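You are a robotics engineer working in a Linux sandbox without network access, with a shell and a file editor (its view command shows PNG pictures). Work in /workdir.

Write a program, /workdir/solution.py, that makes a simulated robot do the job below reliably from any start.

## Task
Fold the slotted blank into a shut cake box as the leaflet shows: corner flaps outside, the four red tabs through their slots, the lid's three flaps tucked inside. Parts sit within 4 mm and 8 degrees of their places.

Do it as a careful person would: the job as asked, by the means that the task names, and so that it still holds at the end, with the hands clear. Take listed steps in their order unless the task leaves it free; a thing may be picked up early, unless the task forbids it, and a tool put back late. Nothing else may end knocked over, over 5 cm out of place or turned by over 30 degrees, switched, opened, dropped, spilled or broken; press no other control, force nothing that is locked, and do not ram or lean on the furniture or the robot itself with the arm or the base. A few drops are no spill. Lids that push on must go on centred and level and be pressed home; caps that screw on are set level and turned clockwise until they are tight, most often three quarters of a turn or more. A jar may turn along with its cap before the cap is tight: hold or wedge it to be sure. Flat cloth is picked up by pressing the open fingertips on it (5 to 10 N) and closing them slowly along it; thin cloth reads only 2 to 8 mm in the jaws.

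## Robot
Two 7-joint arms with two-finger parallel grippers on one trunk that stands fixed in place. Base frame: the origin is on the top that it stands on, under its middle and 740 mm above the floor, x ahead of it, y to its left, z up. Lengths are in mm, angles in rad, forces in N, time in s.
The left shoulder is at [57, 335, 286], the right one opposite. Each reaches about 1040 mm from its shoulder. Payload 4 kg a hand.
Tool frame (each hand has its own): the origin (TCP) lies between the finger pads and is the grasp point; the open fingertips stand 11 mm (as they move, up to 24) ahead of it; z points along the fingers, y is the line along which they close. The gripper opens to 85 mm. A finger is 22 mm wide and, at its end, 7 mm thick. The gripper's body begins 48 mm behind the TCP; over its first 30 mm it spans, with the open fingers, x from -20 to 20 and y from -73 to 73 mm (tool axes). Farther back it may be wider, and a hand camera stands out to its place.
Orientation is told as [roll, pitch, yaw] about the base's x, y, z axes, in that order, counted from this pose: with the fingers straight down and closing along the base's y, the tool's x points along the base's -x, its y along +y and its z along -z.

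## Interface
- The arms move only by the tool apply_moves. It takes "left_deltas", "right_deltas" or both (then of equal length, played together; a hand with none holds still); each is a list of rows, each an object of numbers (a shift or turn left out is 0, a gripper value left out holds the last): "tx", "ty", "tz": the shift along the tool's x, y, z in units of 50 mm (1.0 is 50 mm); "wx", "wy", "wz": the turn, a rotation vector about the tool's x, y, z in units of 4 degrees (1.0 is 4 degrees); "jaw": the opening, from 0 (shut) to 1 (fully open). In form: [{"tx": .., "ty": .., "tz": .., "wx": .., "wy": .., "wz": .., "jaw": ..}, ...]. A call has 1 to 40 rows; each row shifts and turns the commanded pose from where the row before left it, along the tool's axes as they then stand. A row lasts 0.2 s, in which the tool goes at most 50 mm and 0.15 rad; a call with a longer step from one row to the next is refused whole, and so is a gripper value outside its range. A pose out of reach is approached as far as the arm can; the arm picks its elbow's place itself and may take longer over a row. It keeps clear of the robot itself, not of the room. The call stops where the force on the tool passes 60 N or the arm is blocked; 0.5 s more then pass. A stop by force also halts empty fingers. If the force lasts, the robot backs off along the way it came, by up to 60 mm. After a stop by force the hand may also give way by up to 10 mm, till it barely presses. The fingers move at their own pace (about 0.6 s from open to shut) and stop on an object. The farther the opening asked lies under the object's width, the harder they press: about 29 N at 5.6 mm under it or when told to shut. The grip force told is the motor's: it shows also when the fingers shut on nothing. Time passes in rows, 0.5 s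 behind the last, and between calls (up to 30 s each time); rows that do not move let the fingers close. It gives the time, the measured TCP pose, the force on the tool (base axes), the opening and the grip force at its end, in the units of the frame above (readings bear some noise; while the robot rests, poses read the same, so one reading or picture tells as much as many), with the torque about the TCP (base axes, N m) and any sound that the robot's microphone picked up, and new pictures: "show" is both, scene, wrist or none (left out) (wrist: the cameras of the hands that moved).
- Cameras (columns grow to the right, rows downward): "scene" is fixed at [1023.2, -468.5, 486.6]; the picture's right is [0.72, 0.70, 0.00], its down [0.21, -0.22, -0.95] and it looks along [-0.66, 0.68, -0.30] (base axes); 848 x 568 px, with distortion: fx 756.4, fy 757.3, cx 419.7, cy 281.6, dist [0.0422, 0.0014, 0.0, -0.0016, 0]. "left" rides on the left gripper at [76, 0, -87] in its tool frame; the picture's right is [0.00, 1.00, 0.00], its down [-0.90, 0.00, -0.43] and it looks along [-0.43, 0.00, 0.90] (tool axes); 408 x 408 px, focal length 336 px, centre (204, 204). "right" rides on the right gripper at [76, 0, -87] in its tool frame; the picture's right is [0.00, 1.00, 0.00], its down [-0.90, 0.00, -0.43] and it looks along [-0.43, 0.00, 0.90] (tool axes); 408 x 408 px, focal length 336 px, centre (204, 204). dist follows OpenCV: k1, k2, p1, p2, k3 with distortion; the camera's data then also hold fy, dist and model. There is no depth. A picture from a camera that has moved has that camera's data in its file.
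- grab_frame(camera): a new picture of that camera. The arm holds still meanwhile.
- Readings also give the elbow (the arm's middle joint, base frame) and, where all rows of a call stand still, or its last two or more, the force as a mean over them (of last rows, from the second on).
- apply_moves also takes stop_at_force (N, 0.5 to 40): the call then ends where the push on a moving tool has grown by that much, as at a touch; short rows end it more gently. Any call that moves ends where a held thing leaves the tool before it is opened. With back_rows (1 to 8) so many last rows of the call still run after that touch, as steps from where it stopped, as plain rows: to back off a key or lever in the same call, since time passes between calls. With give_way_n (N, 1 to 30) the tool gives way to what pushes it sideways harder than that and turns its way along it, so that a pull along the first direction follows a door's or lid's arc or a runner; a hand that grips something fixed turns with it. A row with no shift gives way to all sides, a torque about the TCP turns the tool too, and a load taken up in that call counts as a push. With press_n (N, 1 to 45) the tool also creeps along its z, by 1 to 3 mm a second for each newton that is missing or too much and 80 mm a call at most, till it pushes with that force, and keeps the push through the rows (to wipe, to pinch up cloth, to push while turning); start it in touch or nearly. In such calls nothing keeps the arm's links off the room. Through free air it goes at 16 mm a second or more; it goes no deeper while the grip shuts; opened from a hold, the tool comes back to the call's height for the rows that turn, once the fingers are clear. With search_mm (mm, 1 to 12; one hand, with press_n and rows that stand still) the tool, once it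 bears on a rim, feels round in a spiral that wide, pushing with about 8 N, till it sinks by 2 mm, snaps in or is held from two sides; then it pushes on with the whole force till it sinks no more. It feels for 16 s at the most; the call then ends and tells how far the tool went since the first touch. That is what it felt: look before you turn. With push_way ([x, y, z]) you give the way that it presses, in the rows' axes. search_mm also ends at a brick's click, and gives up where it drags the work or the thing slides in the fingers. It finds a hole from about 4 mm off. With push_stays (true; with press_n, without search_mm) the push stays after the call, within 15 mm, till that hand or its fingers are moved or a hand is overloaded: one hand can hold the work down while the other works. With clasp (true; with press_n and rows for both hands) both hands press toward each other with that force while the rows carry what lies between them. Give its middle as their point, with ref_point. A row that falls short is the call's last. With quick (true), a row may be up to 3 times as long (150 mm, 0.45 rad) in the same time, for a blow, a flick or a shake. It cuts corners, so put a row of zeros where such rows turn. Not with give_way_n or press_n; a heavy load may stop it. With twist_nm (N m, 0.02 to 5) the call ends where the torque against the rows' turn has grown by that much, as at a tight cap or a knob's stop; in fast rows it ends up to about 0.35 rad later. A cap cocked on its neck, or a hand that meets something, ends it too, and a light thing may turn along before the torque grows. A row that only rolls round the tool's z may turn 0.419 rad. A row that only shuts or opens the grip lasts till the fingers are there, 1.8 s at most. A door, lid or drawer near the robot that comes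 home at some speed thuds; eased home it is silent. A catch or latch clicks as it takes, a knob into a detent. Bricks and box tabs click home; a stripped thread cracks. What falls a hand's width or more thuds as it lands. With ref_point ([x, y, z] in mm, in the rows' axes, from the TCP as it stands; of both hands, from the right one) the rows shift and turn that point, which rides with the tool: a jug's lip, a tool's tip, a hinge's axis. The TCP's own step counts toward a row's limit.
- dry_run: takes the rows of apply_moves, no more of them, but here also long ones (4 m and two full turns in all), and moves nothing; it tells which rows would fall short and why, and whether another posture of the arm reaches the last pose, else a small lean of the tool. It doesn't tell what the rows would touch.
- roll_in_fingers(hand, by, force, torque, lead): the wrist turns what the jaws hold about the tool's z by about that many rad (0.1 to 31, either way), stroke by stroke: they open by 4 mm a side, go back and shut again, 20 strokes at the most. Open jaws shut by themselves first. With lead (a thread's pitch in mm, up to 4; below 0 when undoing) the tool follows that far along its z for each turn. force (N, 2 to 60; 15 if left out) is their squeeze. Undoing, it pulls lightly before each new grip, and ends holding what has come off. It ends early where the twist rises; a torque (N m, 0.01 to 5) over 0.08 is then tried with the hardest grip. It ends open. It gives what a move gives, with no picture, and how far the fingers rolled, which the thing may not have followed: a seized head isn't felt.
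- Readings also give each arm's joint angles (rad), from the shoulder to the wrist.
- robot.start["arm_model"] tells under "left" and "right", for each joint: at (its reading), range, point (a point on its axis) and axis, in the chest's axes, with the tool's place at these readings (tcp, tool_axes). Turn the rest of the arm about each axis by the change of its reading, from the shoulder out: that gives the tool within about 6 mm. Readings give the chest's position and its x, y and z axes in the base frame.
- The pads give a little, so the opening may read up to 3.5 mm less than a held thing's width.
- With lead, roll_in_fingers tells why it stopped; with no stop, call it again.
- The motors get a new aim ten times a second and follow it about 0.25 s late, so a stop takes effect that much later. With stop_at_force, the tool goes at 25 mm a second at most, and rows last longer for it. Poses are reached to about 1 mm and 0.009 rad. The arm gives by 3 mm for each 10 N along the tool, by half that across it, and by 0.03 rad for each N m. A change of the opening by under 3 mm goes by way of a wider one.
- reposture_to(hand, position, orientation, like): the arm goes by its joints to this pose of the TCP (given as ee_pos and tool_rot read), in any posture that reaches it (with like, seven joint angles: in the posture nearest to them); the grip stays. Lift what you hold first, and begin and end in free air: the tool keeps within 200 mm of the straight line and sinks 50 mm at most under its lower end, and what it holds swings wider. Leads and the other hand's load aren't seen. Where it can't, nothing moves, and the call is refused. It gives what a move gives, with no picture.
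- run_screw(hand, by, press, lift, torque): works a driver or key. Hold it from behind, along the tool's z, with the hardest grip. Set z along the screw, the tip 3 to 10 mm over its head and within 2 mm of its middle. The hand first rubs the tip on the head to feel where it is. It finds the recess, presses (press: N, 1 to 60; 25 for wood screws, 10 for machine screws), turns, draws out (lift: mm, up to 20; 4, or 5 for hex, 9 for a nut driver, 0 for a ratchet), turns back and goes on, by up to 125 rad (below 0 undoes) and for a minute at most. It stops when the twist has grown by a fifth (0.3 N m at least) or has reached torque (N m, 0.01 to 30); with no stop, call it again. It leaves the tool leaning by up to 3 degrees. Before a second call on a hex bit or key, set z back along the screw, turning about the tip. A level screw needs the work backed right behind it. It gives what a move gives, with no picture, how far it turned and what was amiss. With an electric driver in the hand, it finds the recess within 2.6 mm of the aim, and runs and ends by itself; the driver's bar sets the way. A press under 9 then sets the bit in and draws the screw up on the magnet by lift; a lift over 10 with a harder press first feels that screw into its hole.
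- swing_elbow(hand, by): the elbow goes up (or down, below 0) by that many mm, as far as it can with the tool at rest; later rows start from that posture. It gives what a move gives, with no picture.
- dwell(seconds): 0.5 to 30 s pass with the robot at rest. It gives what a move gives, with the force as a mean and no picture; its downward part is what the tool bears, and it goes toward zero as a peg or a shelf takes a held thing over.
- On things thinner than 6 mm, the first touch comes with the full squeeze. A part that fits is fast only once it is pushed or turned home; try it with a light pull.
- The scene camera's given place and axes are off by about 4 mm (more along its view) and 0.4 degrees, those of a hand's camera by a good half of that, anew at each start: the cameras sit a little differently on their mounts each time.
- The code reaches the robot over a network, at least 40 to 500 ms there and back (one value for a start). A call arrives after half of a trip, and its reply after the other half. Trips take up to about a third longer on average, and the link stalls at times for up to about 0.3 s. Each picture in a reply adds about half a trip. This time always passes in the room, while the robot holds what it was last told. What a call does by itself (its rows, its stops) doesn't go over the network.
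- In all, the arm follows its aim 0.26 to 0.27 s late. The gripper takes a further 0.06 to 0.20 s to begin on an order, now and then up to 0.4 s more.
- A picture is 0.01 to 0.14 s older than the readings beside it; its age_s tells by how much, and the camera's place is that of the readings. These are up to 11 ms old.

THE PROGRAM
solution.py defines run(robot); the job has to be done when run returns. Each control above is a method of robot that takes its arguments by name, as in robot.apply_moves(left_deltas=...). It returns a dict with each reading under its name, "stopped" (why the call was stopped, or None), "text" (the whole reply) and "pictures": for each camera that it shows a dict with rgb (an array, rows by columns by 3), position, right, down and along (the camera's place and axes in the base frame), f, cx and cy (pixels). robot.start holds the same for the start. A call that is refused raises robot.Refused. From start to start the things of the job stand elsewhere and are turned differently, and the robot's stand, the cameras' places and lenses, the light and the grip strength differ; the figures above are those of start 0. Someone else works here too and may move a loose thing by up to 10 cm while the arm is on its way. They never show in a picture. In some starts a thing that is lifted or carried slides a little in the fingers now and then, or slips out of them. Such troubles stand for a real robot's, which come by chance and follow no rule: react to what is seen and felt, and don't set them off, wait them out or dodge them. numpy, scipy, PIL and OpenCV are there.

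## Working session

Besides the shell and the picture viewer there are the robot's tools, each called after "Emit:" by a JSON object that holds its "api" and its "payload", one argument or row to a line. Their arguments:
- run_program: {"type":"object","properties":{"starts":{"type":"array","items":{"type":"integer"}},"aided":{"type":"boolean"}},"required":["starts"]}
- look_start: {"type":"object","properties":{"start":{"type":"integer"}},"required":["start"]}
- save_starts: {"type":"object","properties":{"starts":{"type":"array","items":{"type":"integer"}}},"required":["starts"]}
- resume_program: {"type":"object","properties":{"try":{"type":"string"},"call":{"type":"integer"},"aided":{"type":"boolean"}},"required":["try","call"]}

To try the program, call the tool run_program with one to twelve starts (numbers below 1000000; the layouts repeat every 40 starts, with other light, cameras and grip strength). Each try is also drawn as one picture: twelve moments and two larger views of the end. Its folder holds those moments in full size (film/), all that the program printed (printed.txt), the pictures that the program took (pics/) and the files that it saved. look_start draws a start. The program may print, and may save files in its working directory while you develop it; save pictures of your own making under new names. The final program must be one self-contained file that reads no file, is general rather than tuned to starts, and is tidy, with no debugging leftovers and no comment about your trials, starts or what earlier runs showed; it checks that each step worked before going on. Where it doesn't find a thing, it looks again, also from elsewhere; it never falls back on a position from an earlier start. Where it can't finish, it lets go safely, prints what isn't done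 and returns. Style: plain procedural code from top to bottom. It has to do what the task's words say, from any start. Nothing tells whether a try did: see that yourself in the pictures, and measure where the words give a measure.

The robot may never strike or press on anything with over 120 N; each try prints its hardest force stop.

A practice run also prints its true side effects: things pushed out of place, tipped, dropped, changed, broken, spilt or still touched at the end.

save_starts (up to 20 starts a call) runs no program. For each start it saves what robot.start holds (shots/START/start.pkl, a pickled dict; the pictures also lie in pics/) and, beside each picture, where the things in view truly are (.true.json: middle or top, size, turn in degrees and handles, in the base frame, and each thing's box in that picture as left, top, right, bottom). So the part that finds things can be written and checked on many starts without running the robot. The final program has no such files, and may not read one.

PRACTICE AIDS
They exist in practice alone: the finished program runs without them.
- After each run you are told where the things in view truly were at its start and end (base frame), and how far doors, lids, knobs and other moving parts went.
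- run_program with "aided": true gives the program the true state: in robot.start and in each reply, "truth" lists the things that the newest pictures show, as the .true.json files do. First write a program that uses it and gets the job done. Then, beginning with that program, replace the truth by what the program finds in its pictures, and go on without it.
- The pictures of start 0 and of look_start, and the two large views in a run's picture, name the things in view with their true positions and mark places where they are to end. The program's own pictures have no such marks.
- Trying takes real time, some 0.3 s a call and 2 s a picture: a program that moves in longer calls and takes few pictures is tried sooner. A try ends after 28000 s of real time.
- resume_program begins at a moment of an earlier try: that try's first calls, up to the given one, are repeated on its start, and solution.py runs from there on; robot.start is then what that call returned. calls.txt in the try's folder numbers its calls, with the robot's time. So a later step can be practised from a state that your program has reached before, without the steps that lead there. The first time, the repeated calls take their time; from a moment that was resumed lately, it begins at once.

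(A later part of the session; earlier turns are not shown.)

```bash
cd /workdir/src; cat h_eye.py h_card.py
```

```text
# ---------------------------------------------------------------- pictures

# Colours as log(red / green), log(blue / green), counted from those of the table's top.
PALETTE = {'table': (0, 0), 'white': (0.05, 0.02), 'floor': (0.10, -0.11), 'card': (0.20, -0.30), 'mast': (0, 0.16)}
NOTHING, TAN, GREEN, RED, PRINTED, CUT = range(6)
CAMERAS = ('scene', *HANDS)
CAMERA_MOUNT = pose([75.7, 0, -86.9], np.array([[0, -0.9027, -0.4303], [1, 0, 0], [0, -0.4303, 0.9027]]))
LENS = {camera: {'tints': np.zeros((200, 200), 'f4'), 'error': np.zeros(6)} for camera in CAMERAS}


def step_up(values, middle, width):
    return np.clip(0.5 + (values - middle) / width, 0, 1)


def tints_of(rgb, blur):
    logs = np.log(cv2.GaussianBlur(rgb, (0, 0), blur) + 4)
    return logs[..., ::2] - logs[..., 1:2]


def colour_cast(view):
    """The table's colour in a view's camera: the shift that best lays the palette over all that it has seen.
    A hand's camera goes by the spots where the scene camera sees the bare table."""
    usable = ((view['fingers'] | view['arms']) == 0) & (view['rgb'].max(-1) > 35) & (view['rgb'].max(-1) < 250)
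    tints, lens = tints_of(view['rgb'], 1.6), LENS[view['camera']]
    if view['camera'] in HANDS:
        pixels, depths = project(view, ROOM['bare'])
        tints, usable = sample(tints, pixels), (sample(usable.astype('f4'), pixels) > 0.9) & (depths > 50)
    lens['tints'] += np.histogram2d(*tints[usable].T, bins=200, range=[(-1, 1)] * 2)[0]
    shares = cv2.GaussianBlur(lens['tints'] + 5 * LENS['scene']['tints'] / LENS['scene']['tints'].sum(), (0, 0), 1) ** 0.4
    match = sum(np.roll(shares, np.rint(-100 * np.array(tint)).astype(int), (0, 1)) * (1 + (name == 'table'))
                for name, tint in PALETTE.items())
    return np.array(np.unravel_index(np.argmax(match), match.shape), 'f4') / 100 - 0.995


def camera_pose(view):
    error = LENS[view['camera']]['error']
    return view['pose'] @ pose(error[:3], Rotation.from_rotvec(error[3:], degrees=True).as_matrix())


def project(view, points):
    """The pixels of some points, and how far ahead of the camera they lie."""
    camera = camera_pose(view)
    local = (points - camera[:3, 3]) @ camera[:3, :3]
    return view['f'] * local[..., :2] / np.maximum(local[..., 2:], 1) + view['centre'], local[..., 2]


def sample(image, pixels):
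    """An image's values at an array of pixels; 0 outside of it."""
    flat = pixels.reshape(-1, 2).astype('f4').clip(-9, 9999)
    rows = np.pad(flat, ((0, 512 - len(flat) % 512), (0, 0))).reshape(-1, 512, 2)
    values = cv2.remap(image, rows, None, cv2.INTER_LINEAR)
    return values.reshape(-1, *image.shape[2:])[:len(flat)].reshape(*pixels.shape[:-1], *image.shape[2:])


def finger_mask(view, hand):
    """The pixels that a hand's fingers and their links cover."""
    mask, half, tip = np.zeros(view['rgb'].shape[:2], 'u1'), ARM[hand]['gap'] / 2, fingertips_ahead(ARM[hand]['gap'])
    finger = [(11.5, half - 1, tip + 0.5), (11.5, half + 8, tip + 0.5), (13, half + 14, tip - 9), (13, half + 16, tip - 46),
              (11.5, half - 1, tip - 46)]
    links = [(20, half, tip - 44), (20, half + 20, tip - 44), (20, 74, tip - 80), (20, 0, tip - 84)]
    for part, side in itertools.product((finger, links), (1, -1)):
        corners = [(face * x, side * y, z) for x, y, z in part for face in (1, -1)]
        pixels, depths = project(view, moved(ARM[hand]['measured'], corners))
        if depths.min() > 10:
            cv2.fillConvexPoly(mask, cv2.convexHull(np.rint(pixels).astype('i4')), 1)
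    return mask


def ball_mask(view, centres, radii):
    mask = np.zeros(view['rgb'].shape[:2], 'u1')
    for pixel, depth, radius in zip(*project(view, centres), radii):
        if depth > radius + 5:
            stretch = np.sqrt(1 + ((pixel - view['centre']) ** 2).sum() / view['f'] ** 2)
            size = stretch * view['f'] * radius / np.sqrt(depth ** 2 - radius ** 2)
            if stretch < 2.5:
                cv2.circle(mask, pixel.astype(int).tolist(), int(size), 1, -1)
    return mask


def take_view(picture, camera):
    """A picture without its distortion, with the camera's data and with what the robot hides of it."""
    rgb, f, centre = np.ascontiguousarray(picture['rgb']), picture['f'], np.array([picture['cx'], picture['cy']])
    if picture.get('dist') is not None:
        lens = [np.array([[f, 0, centre[0]], [0, fy, centre[1]], [0, 0, 1]]) for fy in (picture['fy'], f)]
        rgb = cv2.undistort(rgb, lens[0], np.array(picture['dist'], float), None, lens[1])
    view = {'camera': camera, 'f': f, 'centre': centre - 0.5, 'rgb': rgb.astype('f4'),
            'pose': pose(picture['position'], np.column_stack([picture[name] for name in ('right', 'down', 'along')]))}
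    if camera in HANDS:
        view['pose'][:3, 3] = (ARM[camera]['measured'] @ CAMERA_MOUNT)[:3, 3]
    view['fingers'] = finger_mask(view, 'left') | finger_mask(view, 'right')
    for name, margin in (('arms', 5), ('solid', -12)):
        view[name] = np.max([ball_mask(view, standing_balls(hand)[FINGER_BALLS - 2:], RADII[FINGER_BALLS - 2:] + margin)
                             for hand in HANDS if hand != camera], 0)
    view['solid'] |= ball_mask(view, BASE_BALLS, np.full(len(BASE_BALLS), 46))
    return view


def develop(view):
    """Adds how much each pixel looks like card, like the table or like the floor, and whether it is in plain sight."""
    cast = colour_cast(view)
    soft, (warm, blue) = tints_of(view['rgb'], 1.6) - cast, np.moveaxis(tints_of(view['rgb'], 0.7) - cast, -1, 0)
    free = 1 - view['fingers']
    red, green = free * step_up(warm, 0.55, 0.3), free * step_up(-warm, 0.3, 0.3)
    tan = free * step_up(1.55 * warm - 2.3 * blue, 0.67, 0.3) * (1 - red) * (1 - green)
    lit = free * (1 - view['solid']) * (view['rgb'][..., 1] > 30 + 35 * view['arms']) * (LENS[view['camera']]['tints'].sum() > 90)
    for name, reach in (('table', 0.024), ('floor', 0.035)):
        view[name] = lit * step_up(-np.linalg.norm(soft - np.float32(PALETTE[name]), axis=-1), -reach, 0.012)
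    screened = ball_mask(view, ROOM['screens'], np.full(len(ROOM['screens']), 1.8 * CELL))
    hidden, view['maybe cloth'] = view['fingers'] | view['arms'] | screened, green * screened
    view['looks'] = np.dstack([1 - tan - green - red, tan, green, red])
    view['open'] = np.maximum.reduce([1 - hidden, view['table'], view['floor'], 1 - view['looks'][..., NOTHING]])
    if view['camera'] == 'scene':
        pixels, depths = project(view, GRID[:, :, 0])
        ROOM['bare'] = GRID[:, :, 0][ndimage.binary_erosion((sample(view['table'], pixels) > 0.9) & (depths > 50))]
    return view


# ---------------------------------------------------------------- seeing the card

NAMES = list(PANELS)
CREASES = NAMES[1:]
LOCKING = ['front wall', 'back wall'] + [name for name in CREASES if 'corner' in name]
ALIKE = [{TAN, PRINTED}, {GREEN, PRINTED}, {TAN, CUT}, {PRINTED, CUT}]
DISTINCT = np.array([[a != b and {a, b} not in ALIKE for a in range(CUT + 1)] for b in range(CUT + 1)])
HALF_THICK = 0.8
CANVAS_LOW, CANVAS_SIZE, CANVAS_SCALE = np.array([-75, -65]), np.array([780, 760]), 4
MIDDLES = np.array([DOTS[name].mean(0) for name in NAMES], 'f4')


def paint(name):
    """A panel's looks on its inner face, on its outer face and on its cut edge."""
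    faces = np.zeros((3, *CANVAS_SIZE[::-1]), 'u1')
    outline = np.array(PANELS[name][4])
    holes = [[(y, 8.7), (y + 7.7, 8.7), (y + 7.7, 30.3), (y, 30.3)] for y in (-32.9, 25.2) if name in ('left wall', 'right wall')]
    holes += [[(9 * np.cos(a), 66.2 - 7 * np.sin(a)) for a in np.linspace(0, np.pi, 9)]] * (name == 'front wall')
    for face, look in zip(faces, (TAN, {'base': TAN, 'lid': PRINTED, 'back wall': PRINTED}.get(name, GREEN), CUT)):
        for polygon, value in [(outline, look)] + [(hole, NOTHING) for hole in holes]:
            cv2.fillPoly(face, [np.rint((np.array(polygon) - CANVAS_LOW) * CANVAS_SCALE).astype('i4')], value)
    if name.endswith('tab'):
        faces[:2, ndimage.binary_erosion(faces[2], iterations=CANVAS_SCALE) & np.roll(faces[2] > 0, 11, 0)] = RED
    return faces


def rim(name):
    """Points on a panel's outline, the outline's direction there, and the number of each point's side."""
    corners, rows = np.pad(np.array(PANELS[name][4], float), ((0, 0), (0, 1))), []
    for side, (a, b) in enumerate(zip(corners, np.roll(corners, -1, 0))):
        count = int(np.linalg.norm(b - a) / 4) + 1
        rows += [(*(a + (b - a) * share), *unit(b - a), side) for share in (np.arange(count) + 0.5) / count]
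    return np.array(rows)


def rides_on(name, crease):
    return name == crease or name != 'base' and rides_on(PANELS[name][0], crease)


FACES = np.array([paint(name) for name in NAMES])
RIM = np.vstack([np.pad(rim(name), ((0, 0), (0, 1)), constant_values=index) for index, name in enumerate(NAMES)])
RIM_PANEL = RIM[:, 7].astype(int)
RIM_SIDE = 10 * RIM_PANEL + RIM[:, 6].astype(int)
RIDES = np.array([[rides_on(name, crease) for crease in CREASES] for name in NAMES], int)


def frames_at(place, shape):
    return on_table(place) @ np.array(list(panel_frames(shape).values()))


def cast(view, pixels, frames, panels=np.arange(len(NAMES)), dark_inside=False):
    """What these pixels should show of some panels, and how far ahead of the camera it lies."""
    local = (np.linalg.inv(frames[panels]) @ camera_pose(view)).astype('f4')
    rays = np.pad((pixels.reshape(-1, 2) - view['centre']) / view['f'], ((0, 0), (0, 1)), constant_values=1).astype('f4')
    looks, depths = np.zeros(len(rays), 'u1'), np.full(len(rays), np.inf, 'f4')
    for panel, camera in zip(panels, local):
        eye, ways = camera[:3, 3], rays @ camera[:3, :3].T
        outer = int(eye[2] < 0)
        near, far = ((HALF_THICK * sign * (1 - 2 * outer) - eye[2]) / (ways[:, 2] + 1e-9) for sign in (1, -1))
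        closest = ways @ (MIDDLES[panel] - eye) / (ways ** 2).sum(1)
        for face, depth in ((2 if dark_inside and not outer else outer, near), (2, np.minimum(np.maximum(closest, near), far))):
            spots = (eye[:2] + depth[:, None] * ways[:, :2] - CANVAS_LOW) * CANVAS_SCALE + 0.5
            hits = np.flatnonzero((depth > 0) & (depth < depths) & (spots > 0).all(1) & (spots < CANVAS_SIZE).all(1))
            shown = FACES[panel, face, spots[hits, 1].astype(int), spots[hits, 0].astype(int)]
            hits = hits[shown > 0]
            looks[hits], depths[hits] = shown[shown > 0], depth[hits]
    return looks.reshape(pixels.shape[:-1]), depths.reshape(pixels.shape[:-1])


def likeness(view, pixels, plain=1.0):
    """How well some pixels fit each look. Those that show neither card, table nor floor fit no card by so much."""
    looks = sample(view['looks'], pixels)
    if plain < 1:
        looks[..., NOTHING] = np.maximum(sample(view['table'], pixels) + sample(view['floor'], pixels),
                                         plain * looks[..., NOTHING] * sample(view['open'], pixels))
    either = looks[..., TAN, None] + looks[..., GREEN, None]
    return np.concatenate([looks, either, np.maximum(either, plain)], -1)


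def picked(scores, looks):
    return np.take_along_axis(scores, looks[..., None].astype(int), -1)[..., 0]


def lid_lies_flat(shape):
    return shape['tipped'] == shape['back wall']


def with_crease(shape, crease, angle):
    """A shape with one crease turned. Only the tabs can keep some creases near the square, and then they
    are square. While the lid lies on the table, the back crease tips the tray."""
    angle = 90 if crease in LOCKING and angle > 81 else 0 if crease == 'back wall' and angle < 10 else min(max(angle, -2), 128)
    return {**shape, crease: angle, **({'tipped': angle} if crease == 'back wall' and lid_lies_flat(shape) else {})}


def riders(crease):
    """The way in which each panel goes round with a crease: 1, 0 or -1."""
    return RIDES[:, CREASES.index(crease)] - 1 * (crease == 'back wall' and lid_lies_flat(BOX['shape']))


def is_fixed(crease):
    """Whether a tab or the table holds a crease at the angle believed."""
    shape = BOX['shape']
    return (crease in LOCKING and shape[crease] == 90 or crease == 'lid' and lid_lies_flat(shape)
            or crease == 'back wall' and shape[crease] == 0)


def is_locked(crease):
    """Whether a crease is that of a wall which was seen standing, with both of its corner flaps home."""
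    return crease not in DOUBT['unseen'] and sum(BOX['shape'][name] == 90 for name in LOCKING if rides_on(name, crease)) == 3


# What is believed, as one vector with a covariance: the place, the creases, and each camera's error.
FIRST_CAMERA = 3 + len(CREASES)
FIRST_DOUBT = np.r_[8, 8, 4, [1.5] * len(CREASES), [4, 4, 7, 0.4, 0.4, 0.4], [2.5, 2.5, 2.5, 0.25, 0.25, 0.25] * 2]
DRIFT = np.r_[0.2, 0.2, 0.1, [0.4] * len(CREASES), [0.1, 0.1, 0.1, 0.01, 0.01, 0.01] * 3]
DOUBT = {'covariance': np.diag(FIRST_DOUBT ** 2), 'unseen': {}}
ANGLES = np.arange(0.0, 130, 3)


def belief():
    return np.r_[BOX['place'], [BOX['shape'][name] for name in CREASES], *[LENS[camera]['error'] for camera in CAMERAS]]


def believe(vector):
    BOX['place'] = vector[:3].copy()
    for crease, angle in zip(CREASES, vector[3:FIRST_CAMERA].tolist()):
        if not is_fixed(crease):
            BOX['shape'] = with_crease(BOX['shape'], crease, angle)
    for camera, error in zip(CAMERAS, vector[FIRST_CAMERA:].reshape(-1, 6)):
        LENS[camera]['error'] = error.copy()


def doubt(mm=0.0, creases=()):
    """Widens the doubt about the place, and marks creases as having to be seen anew."""
    extra = np.r_[mm, mm, mm / 2, [8 if name in creases else min(mm, 2) for name in CREASES], [0] * 18]
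    DOUBT['covariance'] = DOUBT['covariance'] + np.diag(extra ** 2)
    DOUBT['unseen'].update({name: np.zeros(len(ANGLES)) for name in CREASES if name in creases})


def too_small(view):
    return [name for name in CREASES if name.endswith('tab') and view['camera'] == 'scene']


def visible_edges(view, skipped=()):
    """Points on the card's edges that a view should show: their pixels and normals, the looks expected across
    them, how the belief moves them, and their weights."""
    frames, camera = frames_at(BOX['place'], BOX['shape']), camera_pose(view)
    points = moved(frames[RIM_PANEL], RIM[:, None, :3])[:, 0]
    pixels, depths = project(view, points)
    along = project(view, moved(frames[RIM_PANEL], RIM[:, None, :3] + RIM[:, None, 3:6])[:, 0])[0] - pixels
    normals = unit(along[:, ::-1] * [1, -1])
    shown = (depths > 40) & (sample(view['open'], pixels[:, None] + np.array([[-5], [0], [5]]) * normals[:, None]).min(1) > 0.5)
    shown &= np.linalg.norm(along, axis=1) * depths / view['f'] > 0.2
    shown &= ~np.any([riders(name)[RIM_PANEL] for name in (*skipped, *too_small(view))], 0)
    shown[shown] = cast(view, pixels[shown], frames)[1] > depths[shown] - 5
    expected = np.zeros((len(points), 15), 'u1')
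    across = pixels[shown, None] + np.linspace(-3.5, 3.5, 15)[:, None] * normals[shown, None]
    expected[shown] = cast(view, across, frames, dark_inside=BOX['shape']['lid'] > 75)[0]
    shown &= DISTINCT[expected[:, :, None], expected[:, None]].mean((1, 2)) > 0.25
    points, pixels, depths, normals, expected = (array[shown] for array in (points, pixels, depths, normals, expected))
    local = (points - camera[:3, 3]) @ camera[:3, :3]
    pull = np.c_[normals, -(normals * local[:, :2]).sum(1) / depths] * (view['f'] / depths)[:, None]
    push, jacobian = pull @ camera[:3, :3].T, np.zeros((len(points), len(FIRST_DOUBT)))
    jacobian[:, :3] = np.c_[push[:, :2], np.radians(np.cross(points - [*BOX['place'][:2], 0], push)[:, 2])]
    for index, (crease, frame) in enumerate(zip(CREASES, frames[1:]), 3):
        turning = np.cross(points - frame[:3, 3], push) @ np.cross(frame[:3, 1], frame[:3, 2])
        jacobian[:, index] = np.radians(turning) * riders(crease)[RIM_PANEL[shown]] * (not is_fixed(crease))
    first = FIRST_CAMERA + 6 * CAMERAS.index(view['camera'])
    jacobian[:, first:first + 6] = np.c_[-pull, np.radians(np.cross(pull, local))]
    sharing = np.bincount(RIM_SIDE[shown])[RIM_SIDE[shown]]
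    return pixels, normals, expected, jacobian, 1 / (0.5 ** 2 + sharing * (0.3 ** 2 + (0.35 * view['f'] / depths) ** 2))


def match_profiles(view, pixels, normals, expected, reach):
    """Slides the looks expected across some edges along their normals. Colours tell which edge it is; as
    they bleed into shadows, the contrast then tells just where it lies. Returns offsets, and which were found."""
    steps = np.arange(-2 * reach - 6, 2 * reach + 7) / 2
    lines = pixels[:, None] + np.arange(-2 * reach - 13, 2 * reach + 14)[:, None] / 2 * normals[:, None]
    scores = likeness(view, lines)
    match = np.mean([picked(scores[:, k:k + len(steps)], expected[:, k, None]) for k in range(15)], 0)
    rough = np.argmax(match - 0.12 * np.abs(steps) / reach, 1)
    colours = np.lib.stride_tricks.sliding_window_view(sample(view['rgb'], lines), 15, 1)
    parts = (expected[..., None] == np.arange(CUT + 1)).astype('f4')
    parts = (parts - parts.mean(1, keepdims=True)) / np.sqrt(parts.sum(1, keepdims=True) + 0.5)
    contrast = np.sqrt(((colours @ parts[:, None]) ** 2).sum((2, 3)))
    near = (np.abs(steps - steps[rough, None]) <= 3) & (match > match.max(1, keepdims=True) - 0.35)
    best = np.argmax(contrast * near, 1).clip(1, len(steps) - 2)
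    before, peak, after = contrast[np.arange(len(best))[:, None], best[:, None] + [-1, 0, 1]].T
    offsets = steps[best] + 0.25 * ((after - before) / np.maximum(2 * peak - before - after, 1e-3)).clip(-2, 2)
    return offsets, (match.max(1) > 0.72) & (peak >= np.maximum(before, after)) & (peak > 8) & (np.abs(offsets) < reach)


def fit_edges(view, prior, reaches, skipped=()):
    """Moves the belief to suit a view's edges. Returns the new covariance, and which edge points then fit."""
    trust = np.linalg.inv(DOUBT['covariance'])
    for reach in reaches:
        *profiles, jacobian, weights = visible_edges(view, skipped)
        offsets, found = match_profiles(view, *profiles, reach)
        change, start = np.zeros(len(prior)), belief()
        for scale in np.geomspace(reach, 1 + reach / 8, 6):
            firm = weights * found / (1 + ((offsets - jacobian @ change) / scale) ** 2) ** 2
            sureness = trust + jacobian.T * firm @ jacobian
            change = np.linalg.solve(sureness, jacobian.T @ (firm * offsets) + trust @ (prior - start))
        believe(start + change)
    return np.linalg.inv(sureness), found & (np.abs(offsets - jacobian @ change) < 1.8)


def pixels_round(view, points, most):
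    """A grid over the part of a view that some points take up, and the area that each grid point stands for."""
    pixels, depths = project(view, points)
    size = np.array(view['open'].shape[::-1]) - 1
    low, high = (pixels.min(0) - 3).clip(0, size), (pixels.max(0) + 3).clip(0, size)
    step = max(1.0, np.sqrt(np.prod(high - low) / most))
    grid = np.moveaxis(np.mgrid[low[0]:high[0]:step, low[1]:high[1]:step], 0, -1).reshape(-1, 2)
    return grid[:len(grid) * (depths.min() > 20)], step ** 2


def scan_crease(view, crease):
    """For each angle of a crease, how many of a view's pixels would show what they do."""
    moving = np.flatnonzero(riders(crease))
    sweep = [frames_at(BOX['place'], with_crease(BOX['shape'], crease, angle)) for angle in ANGLES]
    reached = np.vstack([moved(frames[panel], DOTS[NAMES[panel]][::2]) for frames in sweep[::4] for panel in moving])
    pixels, area = pixels_round(view, reached, 3000)
    scores = likeness(view, pixels, 0.4 * (view['camera'] in HANDS))
    scores[:, NOTHING] = np.maximum(scores[:, NOTHING], sample(view['maybe cloth'], pixels))
    others, behind = cast(view, pixels, sweep[0], np.flatnonzero(riders(crease) == 0))
    drawn = [cast(view, pixels, frames, moving) for frames in sweep]
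    return area * np.array([picked(scores, np.where(depths < behind, looks, others)).sum() for looks, depths in drawn])


def scan_creases(view):
    """Turns each crease to the angle that the pictures speak for. Returns those that were turned."""
    turned = []
    for crease in CREASES:
        if crease == 'lid' and is_fixed(crease) or is_locked(crease) or crease in too_small(view):
            continue
        scores, off = scan_crease(view, crease), angles_off(crease)
        if crease in DOUBT['unseen']:
            scores = DOUBT['unseen'][crease] = DOUBT['unseen'][crease] + scores
        slack = 4 + 250 / DOTS[crease][:, 1].max()
        needed = 30 + 0.05 * np.ptp(scores) if crease in DOUBT['unseen'] else 80 + 270 * (view['camera'] in HANDS) + 0.25 * np.ptp(scores)
        if scores.max() - scores[off <= slack].max() > needed:
            best = ANGLES[np.argmax(scores - 0.002 * np.ptp(scores) * off)]
            note('      scan', view['camera'], crease, '%.0f -> %.0f' % (BOX['shape'][crease], best), 'gain %.0f of %.0f' % (scores.max() - scores[off <= slack].max(), np.ptp(scores)))
            BOX['shape'] = with_crease(BOX['shape'], crease, float(best))
            doubt(0, [crease])
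            DOUBT['unseen'][crease] = scores
            turned.append(crease)
    return turned


def angles_off(crease):
    """How far from the belief each of the scanned angles would put a crease."""
    return np.abs([with_crease(BOX['shape'], crease, angle)[crease] - BOX['shape'][crease] for angle in ANGLES])


def crease_is_plain(crease):
    """Whether the pictures rule out every far angle of a crease and pin its edges down."""
    scores, length = DOUBT['unseen'][crease], DOTS[crease][:, 1].max()
    off, index = angles_off(crease), 3 + CREASES.index(crease)
    spread = np.sqrt(DOUBT['covariance'][index, index]) * (not is_fixed(crease))
    return scores[off < 5].max() - scores[off > 12 + 300 / length].max() > 30 and spread < 0.6 + 50 / length


def agreement(view):
    """How many pixels in the card's outline show what they should, and how many something else for sure."""
    pixels, area = pixels_round(view, moved(on_table(BOX['place']), card_dots(BOX['shape'])[::3]), 6000)
    looks, scores = cast(view, pixels, frames_at(BOX['place'], BOX['shape']))[0], likeness(view, pixels, 0)
    agree = picked(scores, looks)[looks > 0].sum()
    return area * agree, area * (scores[looks > 0, :PRINTED].sum() - agree)


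def observe(view, scan):
    """Takes a view into the belief, unless it gainsays it. Returns whether it did."""
    prior, before = belief(), (dict(BOX['shape']), dict(DOUBT['unseen']))
    DOUBT['covariance'] = DOUBT['covariance'] + np.diag(DRIFT ** 2)
    fit_edges(view, prior, (18, 8), DOUBT['unseen'])
    for crease in scan_creases(view) if scan else ():
        prior[3 + CREASES.index(crease)] = BOX['shape'][crease]
    covariance, fitting = fit_edges(view, prior, (10, 5, 3))
    agree, clash = agreement(view)
    note_fit(view, fitting, agree, clash)
    if clash > 0.1 * agree + 150 or fitting.sum() < 0.4 * len(fitting) - 12:
        believe(prior)
        BOX['shape'], DOUBT['unseen'] = before
        return False
    DOUBT['covariance'] = covariance
    DOUBT['unseen'] = {crease: scores for crease, scores in DOUBT['unseen'].items() if not crease_is_plain(crease)}
    return True
```

```bash
cd /workdir/src; cat h_room.py h_look.py; cat t25.py sm lg
```

```text
# ---------------------------------------------------------------- seeing the room
#
# The table stands in a corner, with a wall along its back and one at its right end.
# A shelf with a bracket at each end hangs on the wall at its back.

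TABLE_HALF = np.array([625, 400])
SHELF_HEIGHT, SHELF_DEPTH = 738, 340
THINGS_HEIGHT = 280


def in_walls(local, margin=0):
    """Whether points in the table's frame lie in the walls, the shelf or its brackets."""
    x, ahead, under = local[..., 0] + margin, TABLE_HALF[1] - local[..., 1] - margin, SHELF_HEIGHT - local[..., 2] - margin
    return ((ahead < 0) | (x > TABLE_HALF[0]) | (ahead < SHELF_DEPTH) & (under < 0)
            | (np.abs(local[..., 0]) > TABLE_HALF[0] - 50) & (ahead + under < 220))


def find_table(views):
    """The pose of the table's top: x along it, y toward its back."""
    plane = 8.0 * (np.moveaxis(np.mgrid[:321, :321][::-1], 0, -1) - 160)
    top, beside, colours = np.zeros(plane.shape[:2], 'f4'), np.zeros(plane.shape[:2], 'f4'), np.zeros((*plane.shape[:2], 4))
    for view in views:
        pixels, depths = project(view, np.pad(plane, ((0, 0), (0, 0), (0, 1))))
        pixels[depths < 50] = -9
        table, floor, seen, looks = (sample(view[name], pixels) for name in ('table', 'floor', 'open', 'looks'))
        top = np.maximum(top, ndimage.grey_opening(table, 4))
        beside = np.maximum(beside, np.maximum(floor, 0.05 * seen * looks[..., NOTHING]))
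        colours += looks
    votes = np.dstack([top - beside * (1 - top), top - (20 * beside).clip(0, 1) * (1 - top)])
    feet, best = np.array([[0, 0], SHOULDER['left'][:2], SHOULDER['right'][:2]]), (-np.inf, None)
    for yaw in range(180):
        turned = cv2.warpAffine(votes, cv2.getRotationMatrix2D((160, 160), yaw, 1), (321, 321))
        inner, exact, outer = (cv2.boxFilter(turned, -1, ((TABLE_HALF // 4 | 1) + rim).tolist(), normalize=False,
                                             borderType=cv2.BORDER_CONSTANT) for rim in (-6, 0, 6))
        scores = exact[..., 0] + (2 * exact - inner - outer)[..., 1]
        for foot in feet @ turn(Z, yaw)[:2, :2]:
            scores[(np.abs(plane - foot) > TABLE_HALF - 20).any(-1)] = -np.inf
        if scores.max() > best[0]:
            best = scores.max(), on_table([0, 0, yaw]) @ pose([*plane.reshape(-1, 2)[np.argmax(scores)], 0])
    local = (plane - best[1][:2, 3]) @ best[1][:2, :2]
    on_top = (np.abs(local) < TABLE_HALF).all(-1)
    # The green things stand farther back than the blank.
    ahead, behind = (np.average(local[..., 1], weights=on_top * colours[..., look] + 1e-9) for look in (TAN, GREEN))
    return best[1] @ on_table([0, 0, 180 * (ahead > behind)])


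def large_parts(region, size):
    labels = ndimage.label(region)[0]
    return region & (np.bincount(labels.ravel()) > size)[labels]


def clear_pixels(view, with_blank):
    """The pixels that look all the way to the table, the floor or the blank, with the narrow shadows between them."""
    clear = view['table'] + view['floor'] > 0.5
    if with_blank:
        pixels = np.moveaxis(np.indices(clear.shape, 'f4')[::-1], 0, -1)
        clear |= (cast(view, pixels, frames_at(BOX['place'], BOX['shape']))[0] > 0) & (view['looks'][..., NOTHING] < 0.5)
    bright = view['rgb'][..., 1] > np.percentile(view['rgb'][..., 1][clear], 60) if clear.any() else True
    clear = large_parts(ndimage.binary_opening(clear, iterations=2), 2500)
    narrow = ndimage.binary_closing(clear, iterations=4) | ndimage.binary_closing(clear, iterations=12) & ~bright
    return ndimage.binary_erosion(clear | narrow & (view['fingers'] == 0), iterations=3).astype('f4')


def map_room(views, with_blank, hands):
    """Finds the table, and counts as filled what stands on it and no view sees through, unless the robot is there.
    What several views have in sight may also overhang."""
    ROOM['screens'] = thinned(GRID[np.abs(gap_to_stand(GRID)) < 6], 2 * CELL)
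    views = [develop(view) for view in views]
    local = moved(np.linalg.inv(find_table(views)).astype('f4'), GRID)
    table = (np.abs(local[:, :, 0, :2]) < TABLE_HALF - 10).all(-1)
    things = table[..., None] & (GRID[..., 2] < THINGS_HEIGHT)
    cells = GRID[things]
    filled, seen = np.ones(len(cells), bool), np.zeros(len(cells))
    for view in views:
        pixels, depths = project(view, cells)
        filled &= (sample(clear_pixels(view, any(view is other for other in with_blank)), pixels) < 0.9) | (depths < 30)
        seen += (sample(view['open'], pixels) > 0.9) & (depths > 30)
    filled &= (gap_to_stand(cells) > 110) | (seen > 1) & (gap_to_stand(cells) > 25)
    for centre in hands:
        filled &= (np.linalg.norm(cells[:, :2] - centre[:2], axis=1) > 75) | (cells[:, 2] < centre[2] - 30)
    if with_blank:
        filled &= cKDTree(moved(on_table(BOX['place']), card_dots(BOX['shape']))).query(cells, distance_upper_bound=30)[0] > 14
    watched = np.zeros_like(things)
    watched[things] = seen > 1
    things[things] = filled
    for level in range(1, GRID_SIZE[2]):
        under = things[..., level - 1]
        things[..., level] &= under | watched[..., level] & ndimage.binary_dilation(under)
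    things = large_parts(things, 60)
    note_room(local, things, views)
    set_room(in_walls(local), things, table)
    set_parking()


# ---------------------------------------------------------------- looking for the blank, and at it

VIEW_AXES = [turn(Z, toward) @ turn(Y, lean) @ turn(Z, roll) @ TOOL_DOWN
             for lean in (0, 22) for toward in range(0, 360, 60) for roll in range(0, 360, 45) if lean or not toward]
SURVEY_SPOTS = ((230, 150), (60, 190), (420, 130))
FACE_SPOTS = np.argwhere(FACES[:, 2, 8::44, 8::44])


def place_match(view, place, shifts):
    """How much of the card's visible surface fits a view, with the blank shifted from a place by each of some shifts."""
    frames, eye = frames_at(place, BOX['shape'])[FACE_SPOTS[:, 0]], camera_pose(view)[:3, 3]
    spots = np.pad(CANVAS_LOW + (8 + 44 * FACE_SPOTS[:, :0:-1]) / CANVAS_SCALE, ((0, 0), (0, 1)))
    points = moved(frames, spots[:, None])[:, 0]
    pixels, depths = project(view, points)
    looks, nearest = cast(view, pixels, frames_at(place, BOX['shape']))
    shown = (nearest > depths - 4) & (looks > 0) & (depths > 60)
    weights = np.abs((unit(points - eye) * frames[:, :3, 2]).sum(1))[shown]
    scores = likeness(view, project(view, points[shown] + shifts[:, None])[0], 0.15)
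    return (2 * picked(scores, looks[None, shown]) - scores[..., :PRINTED].sum(-1)) @ weights


def likely_places(views, near, reach, step, yaws, count):
    """The places on a grid that fit the views best, each turned well away from the others."""
    shifts = np.array(list(itertools.product(*[np.arange(-reach, reach + 1, step)] * 2, [0])), 'f4')
    scores = np.array([sum(place_match(view, [*near[:2], yaw], shifts) for view in views) for yaw in yaws])
    places = []
    for _ in range(count):
        yaw, shift = np.unravel_index(np.argmax(scores), scores.shape)
        places.append(np.array([*near[:2] + shifts[shift, :2], yaws[yaw]]))
        scores[np.abs(wrap(yaws - yaws[yaw])) < 30] = -np.inf
    return places


def tannest_spot(views):
    spots = GRID[:, :, 0]
    tan = sum(sample(view['looks'], project(view, spots)[0])[..., TAN] for view in views).clip(0, 1) * (ROOM['table'][..., 0] > 0)
    return spots[np.unravel_index(np.argmax(ndimage.gaussian_filter(tan, 8)), tan.shape)]


def find_blank(views, guesses):
    """Searches the views for the blank, in the shapes and near the places guessed. Returns whether it was found."""
    errors, covariance, found = np.concatenate([LENS[camera]['error'] for camera in CAMERAS]), DOUBT['covariance'].copy(), []
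    covariance[:3], covariance[:, :3] = 0, 0
    covariance[:3, :3] = np.diag(FIRST_DOUBT[:3] ** 2)
    for near, shape in guesses:
        BOX['shape'] = dict(shape)
        for place in likely_places(views, near, 156, 13, np.arange(0.0, 360, 8), 3):
            BOX['shape'], DOUBT['covariance'] = dict(shape), covariance
            BOX['place'] = likely_places(views, place, 20, 4, place[2] + np.arange(-8, 9, 2), 1)[0]
            believe(np.r_[belief()[:FIRST_CAMERA], errors])
            start, score = (BOX['place'], dict(shape)), 0
            for view in views:
                DOUBT['covariance'], fitting = fit_edges(view, belief(), (14, 7, 3), DOUBT['unseen'])
                score += fitting.sum() - 0.4 * (~fitting).sum()
            note('      candidate', BOX['place'].round(), shape['tipped'], round(score))
            found.append((score, *start))
            believe(np.r_[belief()[:FIRST_CAMERA], errors])
    score, BOX['place'], BOX['shape'] = max(found, key=lambda candidate: candidate[0])
    DOUBT['covariance'] = covariance
    return score > 40 and sum(observe(view, True) for view in views) > len(views) / 2


def scene_view(robot):
    return develop(take_view(robot.grab_frame(camera='scene')['pictures']['scene'], 'scene'))


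def hand_view(robot, hand):
    return develop(take_view(settle(robot, hand), hand))


def view_poses(hand, spot, distance):
    """The tool poses that an arm can take to look down its fingers at a spot, and the room that it has there."""
    tools = np.array([drawn_back(pose(spot, axes), distance) for axes in VIEW_AXES])
    rooms = tool_rooms(hand, tools, hand)
    if BOX['place'] is not None:
        dots = moved(on_table(BOX['place']), card_dots(BOX['shape'])[::3])
        rooms = np.minimum(rooms, (gap_to_dots(tools, FULLY_OPEN, dots) - 20) / 20)
    return tools[rooms > 0.2], rooms[rooms > 0.2].clip(0, 0.7)


def unlike(tools, used):
    return np.array([min([apart(tool, other)[1] for other in used], default=0) for tool in tools])


def view_from(robot, hand, spot, distance, used):
    """A view of a spot, turned as unlike the used poses as the arm allows; None if it is out of reach."""
    tools, rooms = view_poses(hand, spot, distance)
    for tool in tools[np.argsort(-2 * rooms - unlike(tools, used).clip(0, 2))[:3]]:
        if try_travel(robot, hand, tool, FULLY_OPEN):
            used.append(tool)
            return hand_view(robot, hand)
    return None


def look_round(robot, spots, distance):
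    """Views of some spots by whichever hands can get there, and the scene camera's with both hands parked."""
    views = []
    for hand in HANDS:
        used = [ARM[hand]['parking']]
        views += [hand_view(robot, hand)] + [view_from(robot, hand, spot, distance, used) for spot in spots[hand]]
        park(robot, hand)
    return [scene_view(robot)] + [view for view in views if view]


def survey(robot, views, guesses):
    """Looks round the table, finds the blank and maps the room."""
    hands = [ARM[hand]['measured'][:3, 3] for hand in HANDS]
    for shift in (0, 60, -50):
        park_both(robot)
        fresh = look_round(robot, {hand: [np.array([x + shift, -SIDES[hand] * (y + shift), 0]) for x, y in SURVEY_SPOTS]
                                   for hand in HANDS}, 335)
        views, fresh = views + fresh, [develop(view) for view in fresh]
        best = sorted(fresh, key=lambda view: -(view['camera'] == 'scene') - view['looks'][..., TAN].mean())[:4]
        found = find_blank(best, guesses + [(tannest_spot(fresh), BOX['shape'])])
        map_room(views, fresh if found else [], hands)
        if found:
            return park_both(robot)
    raise RuntimeError('the blank was not found')


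def calibrate(robot, hand):
    """Looks at the blank from several sides, which tells how the hand's camera sits on its mount."""
    used = LENS[hand].setdefault('sides', [])
    for distance in (260, 140, 260, 140)[len(used):]:
        view = view_from(robot, hand, moved(on_table(BOX['place']), [[0, 30, 0]])[0], distance, used)
        if view and not observe(view, False):
            raise RuntimeError('the blank is not where it was')
    park(robot, hand)


def aim(robot, hand):
    """Finds the blank anew from just above it."""
    place, view = BOX['place'], hand_view(robot, hand)
    doubt(2)
    if not observe(view, False) or np.abs(BOX['place'] - place).max() > 10:
        observe(view, True)
        raise RuntimeError('the blank is not as it was')


def inspect(robot, hand):
    doubt(1.5)
    observe(hand_view(robot, hand), True)


def look_closer(robot, crease, used):
    """Takes the view that promises to tell most about a crease. Returns whether it suits the belief."""
    index, best = 3 + CREASES.index(crease), (np.inf, None, None)
    spot = moved(frames_at(BOX['place'], BOX['shape'])[index - 2], [MIDDLES[index - 2]])[0]
    if crease == 'back wall' and lid_lies_flat(BOX['shape']):
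        spot, index = np.array([*BOX['place'][:2], 60]), 3 + CREASES.index('front wall')
    for hand in HANDS:
        tools, rooms = view_poses(hand, spot, 130)
        for tool, room, novel in list(zip(tools, rooms, unlike(tools, used)))[::len(tools) // 20 + 1]:
            view = {'camera': hand, 'pose': tool @ CAMERA_MOUNT, 'f': 336, 'centre': 204, 'open': np.ones((330, 408), 'f4')}
            jacobian, weights = visible_edges(view)[3:]
            variance = np.linalg.inv(np.diag(1 / FIRST_DOUBT ** 2 / 9) + jacobian.T * weights @ jacobian)[index, index]
            best = min(best, (np.log(variance) - min(novel, 1.2) - room, hand, tool), key=lambda choice: choice[0])
    _, hand, tool = best
    used += [tool] * bool(hand)
    if not hand or not try_travel(robot, hand, tool, FULLY_OPEN):
        return True
    doubt(0.5)
    suits = observe(hand_view(robot, hand), True)
    park(robot, hand)
    return suits


def take_stock(robot, guesses):
    """With the hands parked, finds the blank again and looks at every crease that is still in doubt."""
    doubt(1)
    guesses, view = [(BOX['place'], BOX['shape'])] + guesses, scene_view(robot)
    if not observe(view, True):
        if not find_blank([view] + [hand_view(robot, hand) for hand in HANDS], guesses):
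            BOX['place'], BOX['shape'] = guesses[0]
            survey(robot, [], guesses)
    used, misfits = [], 0
    while DOUBT['unseen'] and len(used) < 6:
        crease = min(DOUBT['unseen'], key=CREASES.index)
        for _ in range(2):
            if crease in DOUBT['unseen']:
                misfits += not look_closer(robot, crease, used)
        DOUBT['unseen'].pop(crease, None)
        if misfits > 1:
            return survey(robot, [], guesses)
    DOUBT['unseen'].clear()
from t16 import *
import t_eye
exec(open('i_run.py').read(),t_eye.__dict__)
G=t_eye.__dict__;OUT=[]
G['note']=lambda *a,**k:0;G['checkpoint']=lambda r:0;G['calibrate']=lambda *a:0
S={'side_wall_job':'W','tab_job':'t','loosen_flap_job':'o','front_corner_job':'F','back_corner_job':'B','lid_flap_job':'D','set_down_job':'S','lid_job':'L','push_home_job':'P','upright_job':'U'}
def carry_out(robot,job,plan):
    if 'tipped' in job['changes']: BOX['place']=place_of(on_table(BOX['place'])@on_table(job['shift']))
    BOX['leaning'].discard(plan['hold'].get('pinches'));BOX['leaning']|=(job['changes'].keys()&SIDE_WALLS if plan['work'] else set())
    BOX['shape']={**BOX['shape'],**job['changes']};OUT.append('%s%.1f'%(S[CUR[0].__name__],plan['score']))
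def relocate(robot,stages,shunned):
    t=time.time()
    for hand,way,track in plan_carry(BOX['shape'],BOX['place'],stages,shunned):
        BOX['leaning'].discard(way.get('pinches'));BOX['place']=track[-1];OUT.append('>' if way['turns'] else '~')
    OUT.append('(%.0f,%.0f,%.0f|%.0fs)'%(*BOX['place'][:2],wrap(BOX['place'][2]),time.time()-t))
G.update(carry_out=carry_out,relocate=relocate);CUR=[0];adv=G['advance']
def advance(r,make,*a): CUR[0]=make;return adv(r,make,*a)
G['advance']=advance
def room(n):
    BOX.update(place=None,shape=dict(FLAT));s,views=start(n);ROOM['screens']=thinned(GRID[np.abs(gap_to_stand(GRID))<6],2*CELL)
    T=find_table([develop(v) for v in views]);local=moved(np.linalg.inv(T).astype('f4'),GRID);table=(np.abs(local[:,:,0,:2])<TABLE_HALF-10).all(-1)
    filled=(GRID[...,0]<-60)&(GRID[...,2]<280)&(gap_to_stand(GRID)>110)|(GRID[...,0]<-130)&(GRID[...,2]<280);th=things(n%40)
    for t in th.values():
        if 'leaflet' in t['name']:
            L=(GRID-[t['centre'][0],t['centre'][1],0])@turn(Z,t['yaw']);filled|=(np.abs(L[...,0])<228)&(np.abs(L[...,1])<115)&(L[...,2]<np.clip((L[...,1]+125)*1.8,10,280))
        if 'shirt' in t['name']: filled|=(np.hypot(GRID[...,0]-t['centre'][0],GRID[...,1]-t['centre'][1])<135)&(GRID[...,2]<150)
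    b=th['sturdy cake box'];BOX['place']=np.array([*b['centre'][:2],b['yaw']],float)
    filled&=table[...,None];filled[filled]=cKDTree(moved(on_table(BOX['place']),card_dots(FLAT))).query(GRID[filled],distance_upper_bound=30)[0]>14
    set_room(in_walls(local),filled,table);set_parking();return place_of(np.linalg.inv(T))
if __name__=='__main__':
  for n in sys.argv[1:]:
    t=time.time();o=(load(n),BOX['place'])[1] if '_' in n else room(int(n));OUT.clear();G['WORK'].update(tries={},shunned=[],snags=0)
    try: G['fold_box'](None)
    except RuntimeError as e: OUT.append('FAIL '+str(e))
    print(n,o.round(),'L' if ARM['left']['leans back'] else '','carries',sum(x in'>~' for x in OUT),' '.join(OUT),'%.0fs'%(time.time()-t),flush=True)
#!/usr/bin/env python
"""sm RUN : one compact line per job for each start of a run"""
import sys,glob,re
S={'side_wall_job':'W','tab_job':'t','loosen_flap_job':'o','front_corner_job':'F','back_corner_job':'B','lid_flap_job':'D','set_down_job':'S','lid_job':'L','push_home_job':'P','upright_job':'U'}
for d in sorted(sum([glob.glob(f'/workdir/runs/{r}*') for r in sys.argv[1:]],[])):
    out=[];last=None;true='';n={'scan':0,'MISFIT':0,'REFUSED':0,'look_closer':0,'FORCE':0,'resync':0};real=''
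    for l in open(d+'/log.txt'):
        w=l.split()
        if len(w)<3: continue
        for k in n: n[k]+=k in w
        if w[2] in S:
            part=w[3:-2];last=''.join(x[0] for x in part);out.append(f'{S[w[2]]}{w[0]}:{last}')
            if w[2]=='set_down_job': last='bw'
        elif w[2]=='carry': out.append('>' if 'pinch' in w else '~')
        elif 'click' in l and out: out[-1]+='*'
        elif w[2] in('TRUE','STATE'):
            if w[2]=='STATE': real=w[-1];seen=l
            else: true=l
            m=last and re.search(r' %s(-?\d+)'%last,l)
            if m and (w[2]=='TRUE' or not true): out[-1]+=m.group(1);last=None
        elif w[2]=='TROUBLE': out.append('!%s[%s]'%(w[0],' '.join(w[3:])[:60]))
        elif w[2]=='room' and len(out)>0: out.append('SURVEY')
        elif 'Error' in l: out.append(l.strip()[:80])
    print('##',d.split('/')[-1],' '.join(out),{k:v for k,v in n.items() if v},'real',real);print('   ',(true or seen).split(']')[-1].strip())
#!/bin/bash
# lg DIR [from call] [to call] : brief log
awk -v a=${2:-0} -v b=${3:-9999} '$1+0>=a && $1+0<=b' /workdir/runs/$1/log.txt | grep -v " see \| leg \|route\|STATE\|candidate\|posture" | sed 's/ corner flap/ cf/; s/  */ /g' | cut -c1-150
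```

```bash
cd /workdir/src; awk 'length>120 && !/^ *note/ {print FILENAME":"FNR":"$0}' a_geo.py b_arm.py c_room.py d_move.py e_ways.py f_jobs.py g_plan.py h_*.py i_run.py; cat ed.py
```

```text
a_geo.py:99:PANELS['tuck flap'] = ('lid', (0, 120), (1, 0), (0, 1), [(-63, 0), (63, 0), (63, 13), (56.5, 19.6), (-56.5, 19.6), (-63, 13)])
a_geo.py:101:    PANELS[f'{side} wall'] = ('base', (69 * sign, 0), (0, 1), (sign, 0), [(-59.7, 0), (59.7, 0), (59.7, 66.7), (-59.7, 66.7)])
b_arm.py:91:    return first - twin * np.copysign(np.pi, signs[0]), np.where(twin, -middle, middle), last - twin * np.copysign(np.pi, signs[-1])
c_room.py:82:    changes = np.array(list(itertools.product((0, -60, 60), (0, -60, -120, 60), (0, -30), (0, -35, -70, 35, 70), (0, -45, 45))))
c_room.py:87:    arm['parking'] = tools[np.argmax(tool_rooms(hand, tools, 'fixed').clip(-3, 0.8) - upright - np.abs(changes).sum(1) / 600)]
d_move.py:96:    route = route[:1] + [step for a, b in zip(route, route[1:]) for step in np.linspace(a, b, int(joint_distance(a, b) / 130) + 2)[1:]]
e_ways.py:86:        path += ([(tool, 0, STEADY) for tool in home + home[::-1]] + [(arc[-1], 0, SLOW)] * (1 + linger)) * (strokes - 1)
e_ways.py:107:        tools = [tool_at(root * [1, 1, 0] + reach * out + height * Z - shift, axes) for reach, height in sweep + [(-12, 4), (-1, 24)]]
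e_ways.py:110:        ways.append(make_way(path, leave, [2, 7], [shape] * 2, [tab, flap, f'{end} wall'], 0.004 * (abs(back) + abs(aside) / 2)))
e_ways.py:137:                             [shape, {**shape, 'front wall': angles[(len(angles) - 1) // 2]}, upright, {**upright, flap: 90}],
e_ways.py:148:    return [tool_at(moved(frame, [[*spot, -1]])[0] - leading - frame[:3, 2] * ((corners - leading) @ frame[:3, 2]).max(), axes)
e_ways.py:162:                             [shape, shapes[0], {**shape, flap: 90}], [flap, f'{corner} tab', f'{end} wall', f'{side} wall'],
e_ways.py:177:        path += [(tool, 0, 7.0) for tool in arc[1:]] + [(pose(-2 * Z) @ seated, 0, 2.0), (pose(-3 * Z) @ seated, 0, 2.0)]
e_ways.py:187:    shapes = [{**shape, 'lid': angle} for angle in np.r_[np.linspace(min(shape['lid'], 60), 72, 9), 77, 81, 85, 88, 91, 93]]
e_ways.py:191:        path = entry(pose(12 * Y) @ arc[0], 0) + [(tool, 0, 7.0) for tool in arc[:9]] + [(tool, 0, 3.0) for tool in arc[9:12]]
e_ways.py:205:        tool = tool_at(np.array([at, -54.5 - finger_corners(axes)[:, 1].max(), 63 + 7 * np.sin(np.radians(abs(aside)))]), axes)
e_ways.py:207:        ways.append(make_way(path, [(pose(14 * Z) @ tool, 0, 7.0), path[0]], [0, 1, 3], [shape, shape, {**shape, 'lid': 84}], ['front wall', 'lid', 'tuck flap'],
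e_ways.py:214:              for lean in (0, 18, 36) for toward in range(0, 360, 45) for roll in range(0, 360, 90) if lean or toward < 90]
e_ways.py:230:            ways.append({'path': path, 'leave': [(pose(14 * Z) @ tool, 0, 7.0), path[0]], 'keys': np.array([path[0][0], tool]),
e_ways.py:231:                         'opening': 0, 'room': (gap - 4) / 6, 'cost': cost + 0.2 * np.arccos(-axes[2, 2]), 'press': -force * Z})
e_ways.py:252:        way['keys'] = np.array([way['path'][0][0]] + [way['leave'][-1][0]] * (len(keys) > 1) + [tools[key] for key in keys])
f_jobs.py:20:    dots = [moved(on_table(np.multiply(share, shift)), card_dots(blend(shape, after, share))) for share in (0, 0.3, 0.6, 1)]
f_jobs.py:21:    job = {'work': work, 'hold': hold, 'changes': changes, 'after': after, 'shift': shift, 'rests': np.array(rests, float),
f_jobs.py:35:    work = fold_ways(shape, wall, (-38, 0, 38), 66.3, 165, 92, (9, 11), (0, 10, 20, -10), linger=12 + 25 * (shape[wall] > 70))
f_jobs.py:49:    work = [way for spot, backs, asides in ((43, (0, -8, 6), (-16, 0)), (41, (0, -8, 6), (16,)), (43, (0, -8), (-32,)), (39, (0, -8), (32,)))
f_jobs.py:65:        return make_job(shape, {flap: 90}, work, press_ways([shape], 'front wall', ROOF_SPOTS, 0, ROOF_PUSH), BACK_RESTS)
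f_jobs.py:80:        return make_job(shape, {flap: 90}, work, press_ways([shape], 'front wall', ROOF_SPOTS, 0, ROOF_PUSH), BACK_RESTS)
f_jobs.py:100:    motion = [((*((61 + share * slide) * Y - turn(Z, share * swing) @ (61 * Y))[:2], share * swing), {**shape, 'tipped': 90 * (1 - share)})
f_jobs.py:102:    hold = [way for side in SIDES for way in pinch_ways(shape, f'{side} wall', (-15, 0, 15, 25), (15, 25, 35, 45), motion)]
g_plan.py:14:    return np.minimum(rooms, [way['room'] for way in ways]), tools[:, :, -1, :3, 3] - WRIST_TO_TCP * tools[:, :, -1, :3, 2]
g_plan.py:111:            pinches += pinch_ways(shape, f'{side} wall', (-20, 15), (25, 42) if shape['tipped'] else (-36, -18, 0, 18, 36))
g_plan.py:156:        values[going] += weight * (np.clip(scores, 0, 1.2) ** 2).sum(0) + 6 * (weight == 1) * scores.max(0).clip(0, 1.1) ** 2
g_plan.py:173:    low, high = np.minimum(-1, (np.array([10, -330]) - place[:2]) // 25), np.maximum(1, (np.array([430, 330]) - place[:2]) // 25)
g_plan.py:188:        rooms[(slice(None), *chunk)] = np.hstack([way_rooms(hand, ways, on_table(places[chunk]))[0] for hand in HANDS]).T
h_card.py:19:    holes = [[(y, 8.7), (y + 7.7, 8.7), (y + 7.7, 30.3), (y, 30.3)] for y in (-32.9, 25.2) if name in ('left wall', 'right wall')]
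h_card.py:56:    rays = np.pad((pixels.reshape(-1, 2) - view['centre']) / view['f'], ((0, 0), (0, 1)), constant_values=1).astype('f4')
h_card.py:63:        for face, depth in ((2 if dark_inside and not outer else outer, near), (2, np.minimum(np.maximum(closest, near), far))):
h_card.py:93:    angle = 90 if crease in LOCKING and angle > 81 else 0 if crease == 'back wall' and angle < 10 else min(max(angle, -2), 128)
h_card.py:111:    return crease not in DOUBT['unseen'] and sum(BOX['shape'][name] == 90 for name in LOCKING if rides_on(name, crease)) == 3
h_card.py:154:    shown = (depths > 40) & (sample(view['open'], pixels[:, None] + np.array([[-5], [0], [5]]) * normals[:, None]).min(1) > 0.5)
h_card.py:243:        needed = 30 + 0.05 * np.ptp(scores) if crease in DOUBT['unseen'] else 80 + 270 * (view['camera'] in HANDS) + 0.25 * np.ptp(scores)
h_eye.py:31:    shares = cv2.GaussianBlur(lens['tints'] + 5 * LENS['scene']['tints'] / LENS['scene']['tints'].sum(), (0, 0), 1) ** 0.4
h_eye.py:60:    finger = [(11.5, half - 1, tip + 0.5), (11.5, half + 8, tip + 0.5), (13, half + 14, tip - 9), (13, half + 16, tip - 46),
h_eye.py:107:    lit = free * (1 - view['solid']) * (view['rgb'][..., 1] > 30 + 35 * view['arms']) * (LENS[view['camera']]['tints'].sum() > 90)
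h_look.py:12:    """How much of the card's visible surface fits a view, with the blank shifted from a place by each of some shifts."""
h_look.py:38:    tan = sum(sample(view['looks'], project(view, spots)[0])[..., TAN] for view in views).clip(0, 1) * (ROOM['table'][..., 0] > 0)
h_look.py:44:    errors, covariance, found = np.concatenate([LENS[camera]['error'] for camera in CAMERAS]), DOUBT['covariance'].copy(), []
h_look.py:156:            view = {'camera': hand, 'pose': tool @ CAMERA_MOUNT, 'f': 336, 'centre': 204, 'open': np.ones((330, 408), 'f4')}
h_room.py:15:    x, ahead, under = local[..., 0] + margin, TABLE_HALF[1] - local[..., 1] - margin, SHELF_HEIGHT - local[..., 2] - margin
h_room.py:23:    top, beside, colours = np.zeros(plane.shape[:2], 'f4'), np.zeros(plane.shape[:2], 'f4'), np.zeros((*plane.shape[:2], 4))
h_room.py:59:        clear |= (cast(view, pixels, frames_at(BOX['place'], BOX['shape']))[0] > 0) & (view['looks'][..., NOTHING] < 0.5)
h_room.py:84:        filled &= cKDTree(moved(on_table(BOX['place']), card_dots(BOX['shape']))).query(cells, distance_upper_bound=30)[0] > 14
i_run.py:32:    if way['press'] is not None and not press(robot, hand, arm['ground'][:3, :3] @ way['press'], idle) and way['press'][2]:
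i_run.py:67:        BOX['pushed home'].update({name: BOX['time'] for name in job['changes'] if 'corner' in name and plan['work']['press'] is not None})
i_run.py:147:    return [flap for flap, time in BOX['pushed home'].items() if BOX['time'] - time > TAB_HOLDS_S], sorted(BOX['leaning'])
def sub(f,a,b,n=1):
    s=open(f).read();assert a in s,(f,a);open(f,'w').write(s.replace(a,b) if n==0 else s.replace(a,b,n))
def between(f,a,b,new):
    s=open(f).read();i=s.index(a);j=s.index(b,i) if b else len(s);open(f,'w').write(s[:i]+new+s[j:])
```

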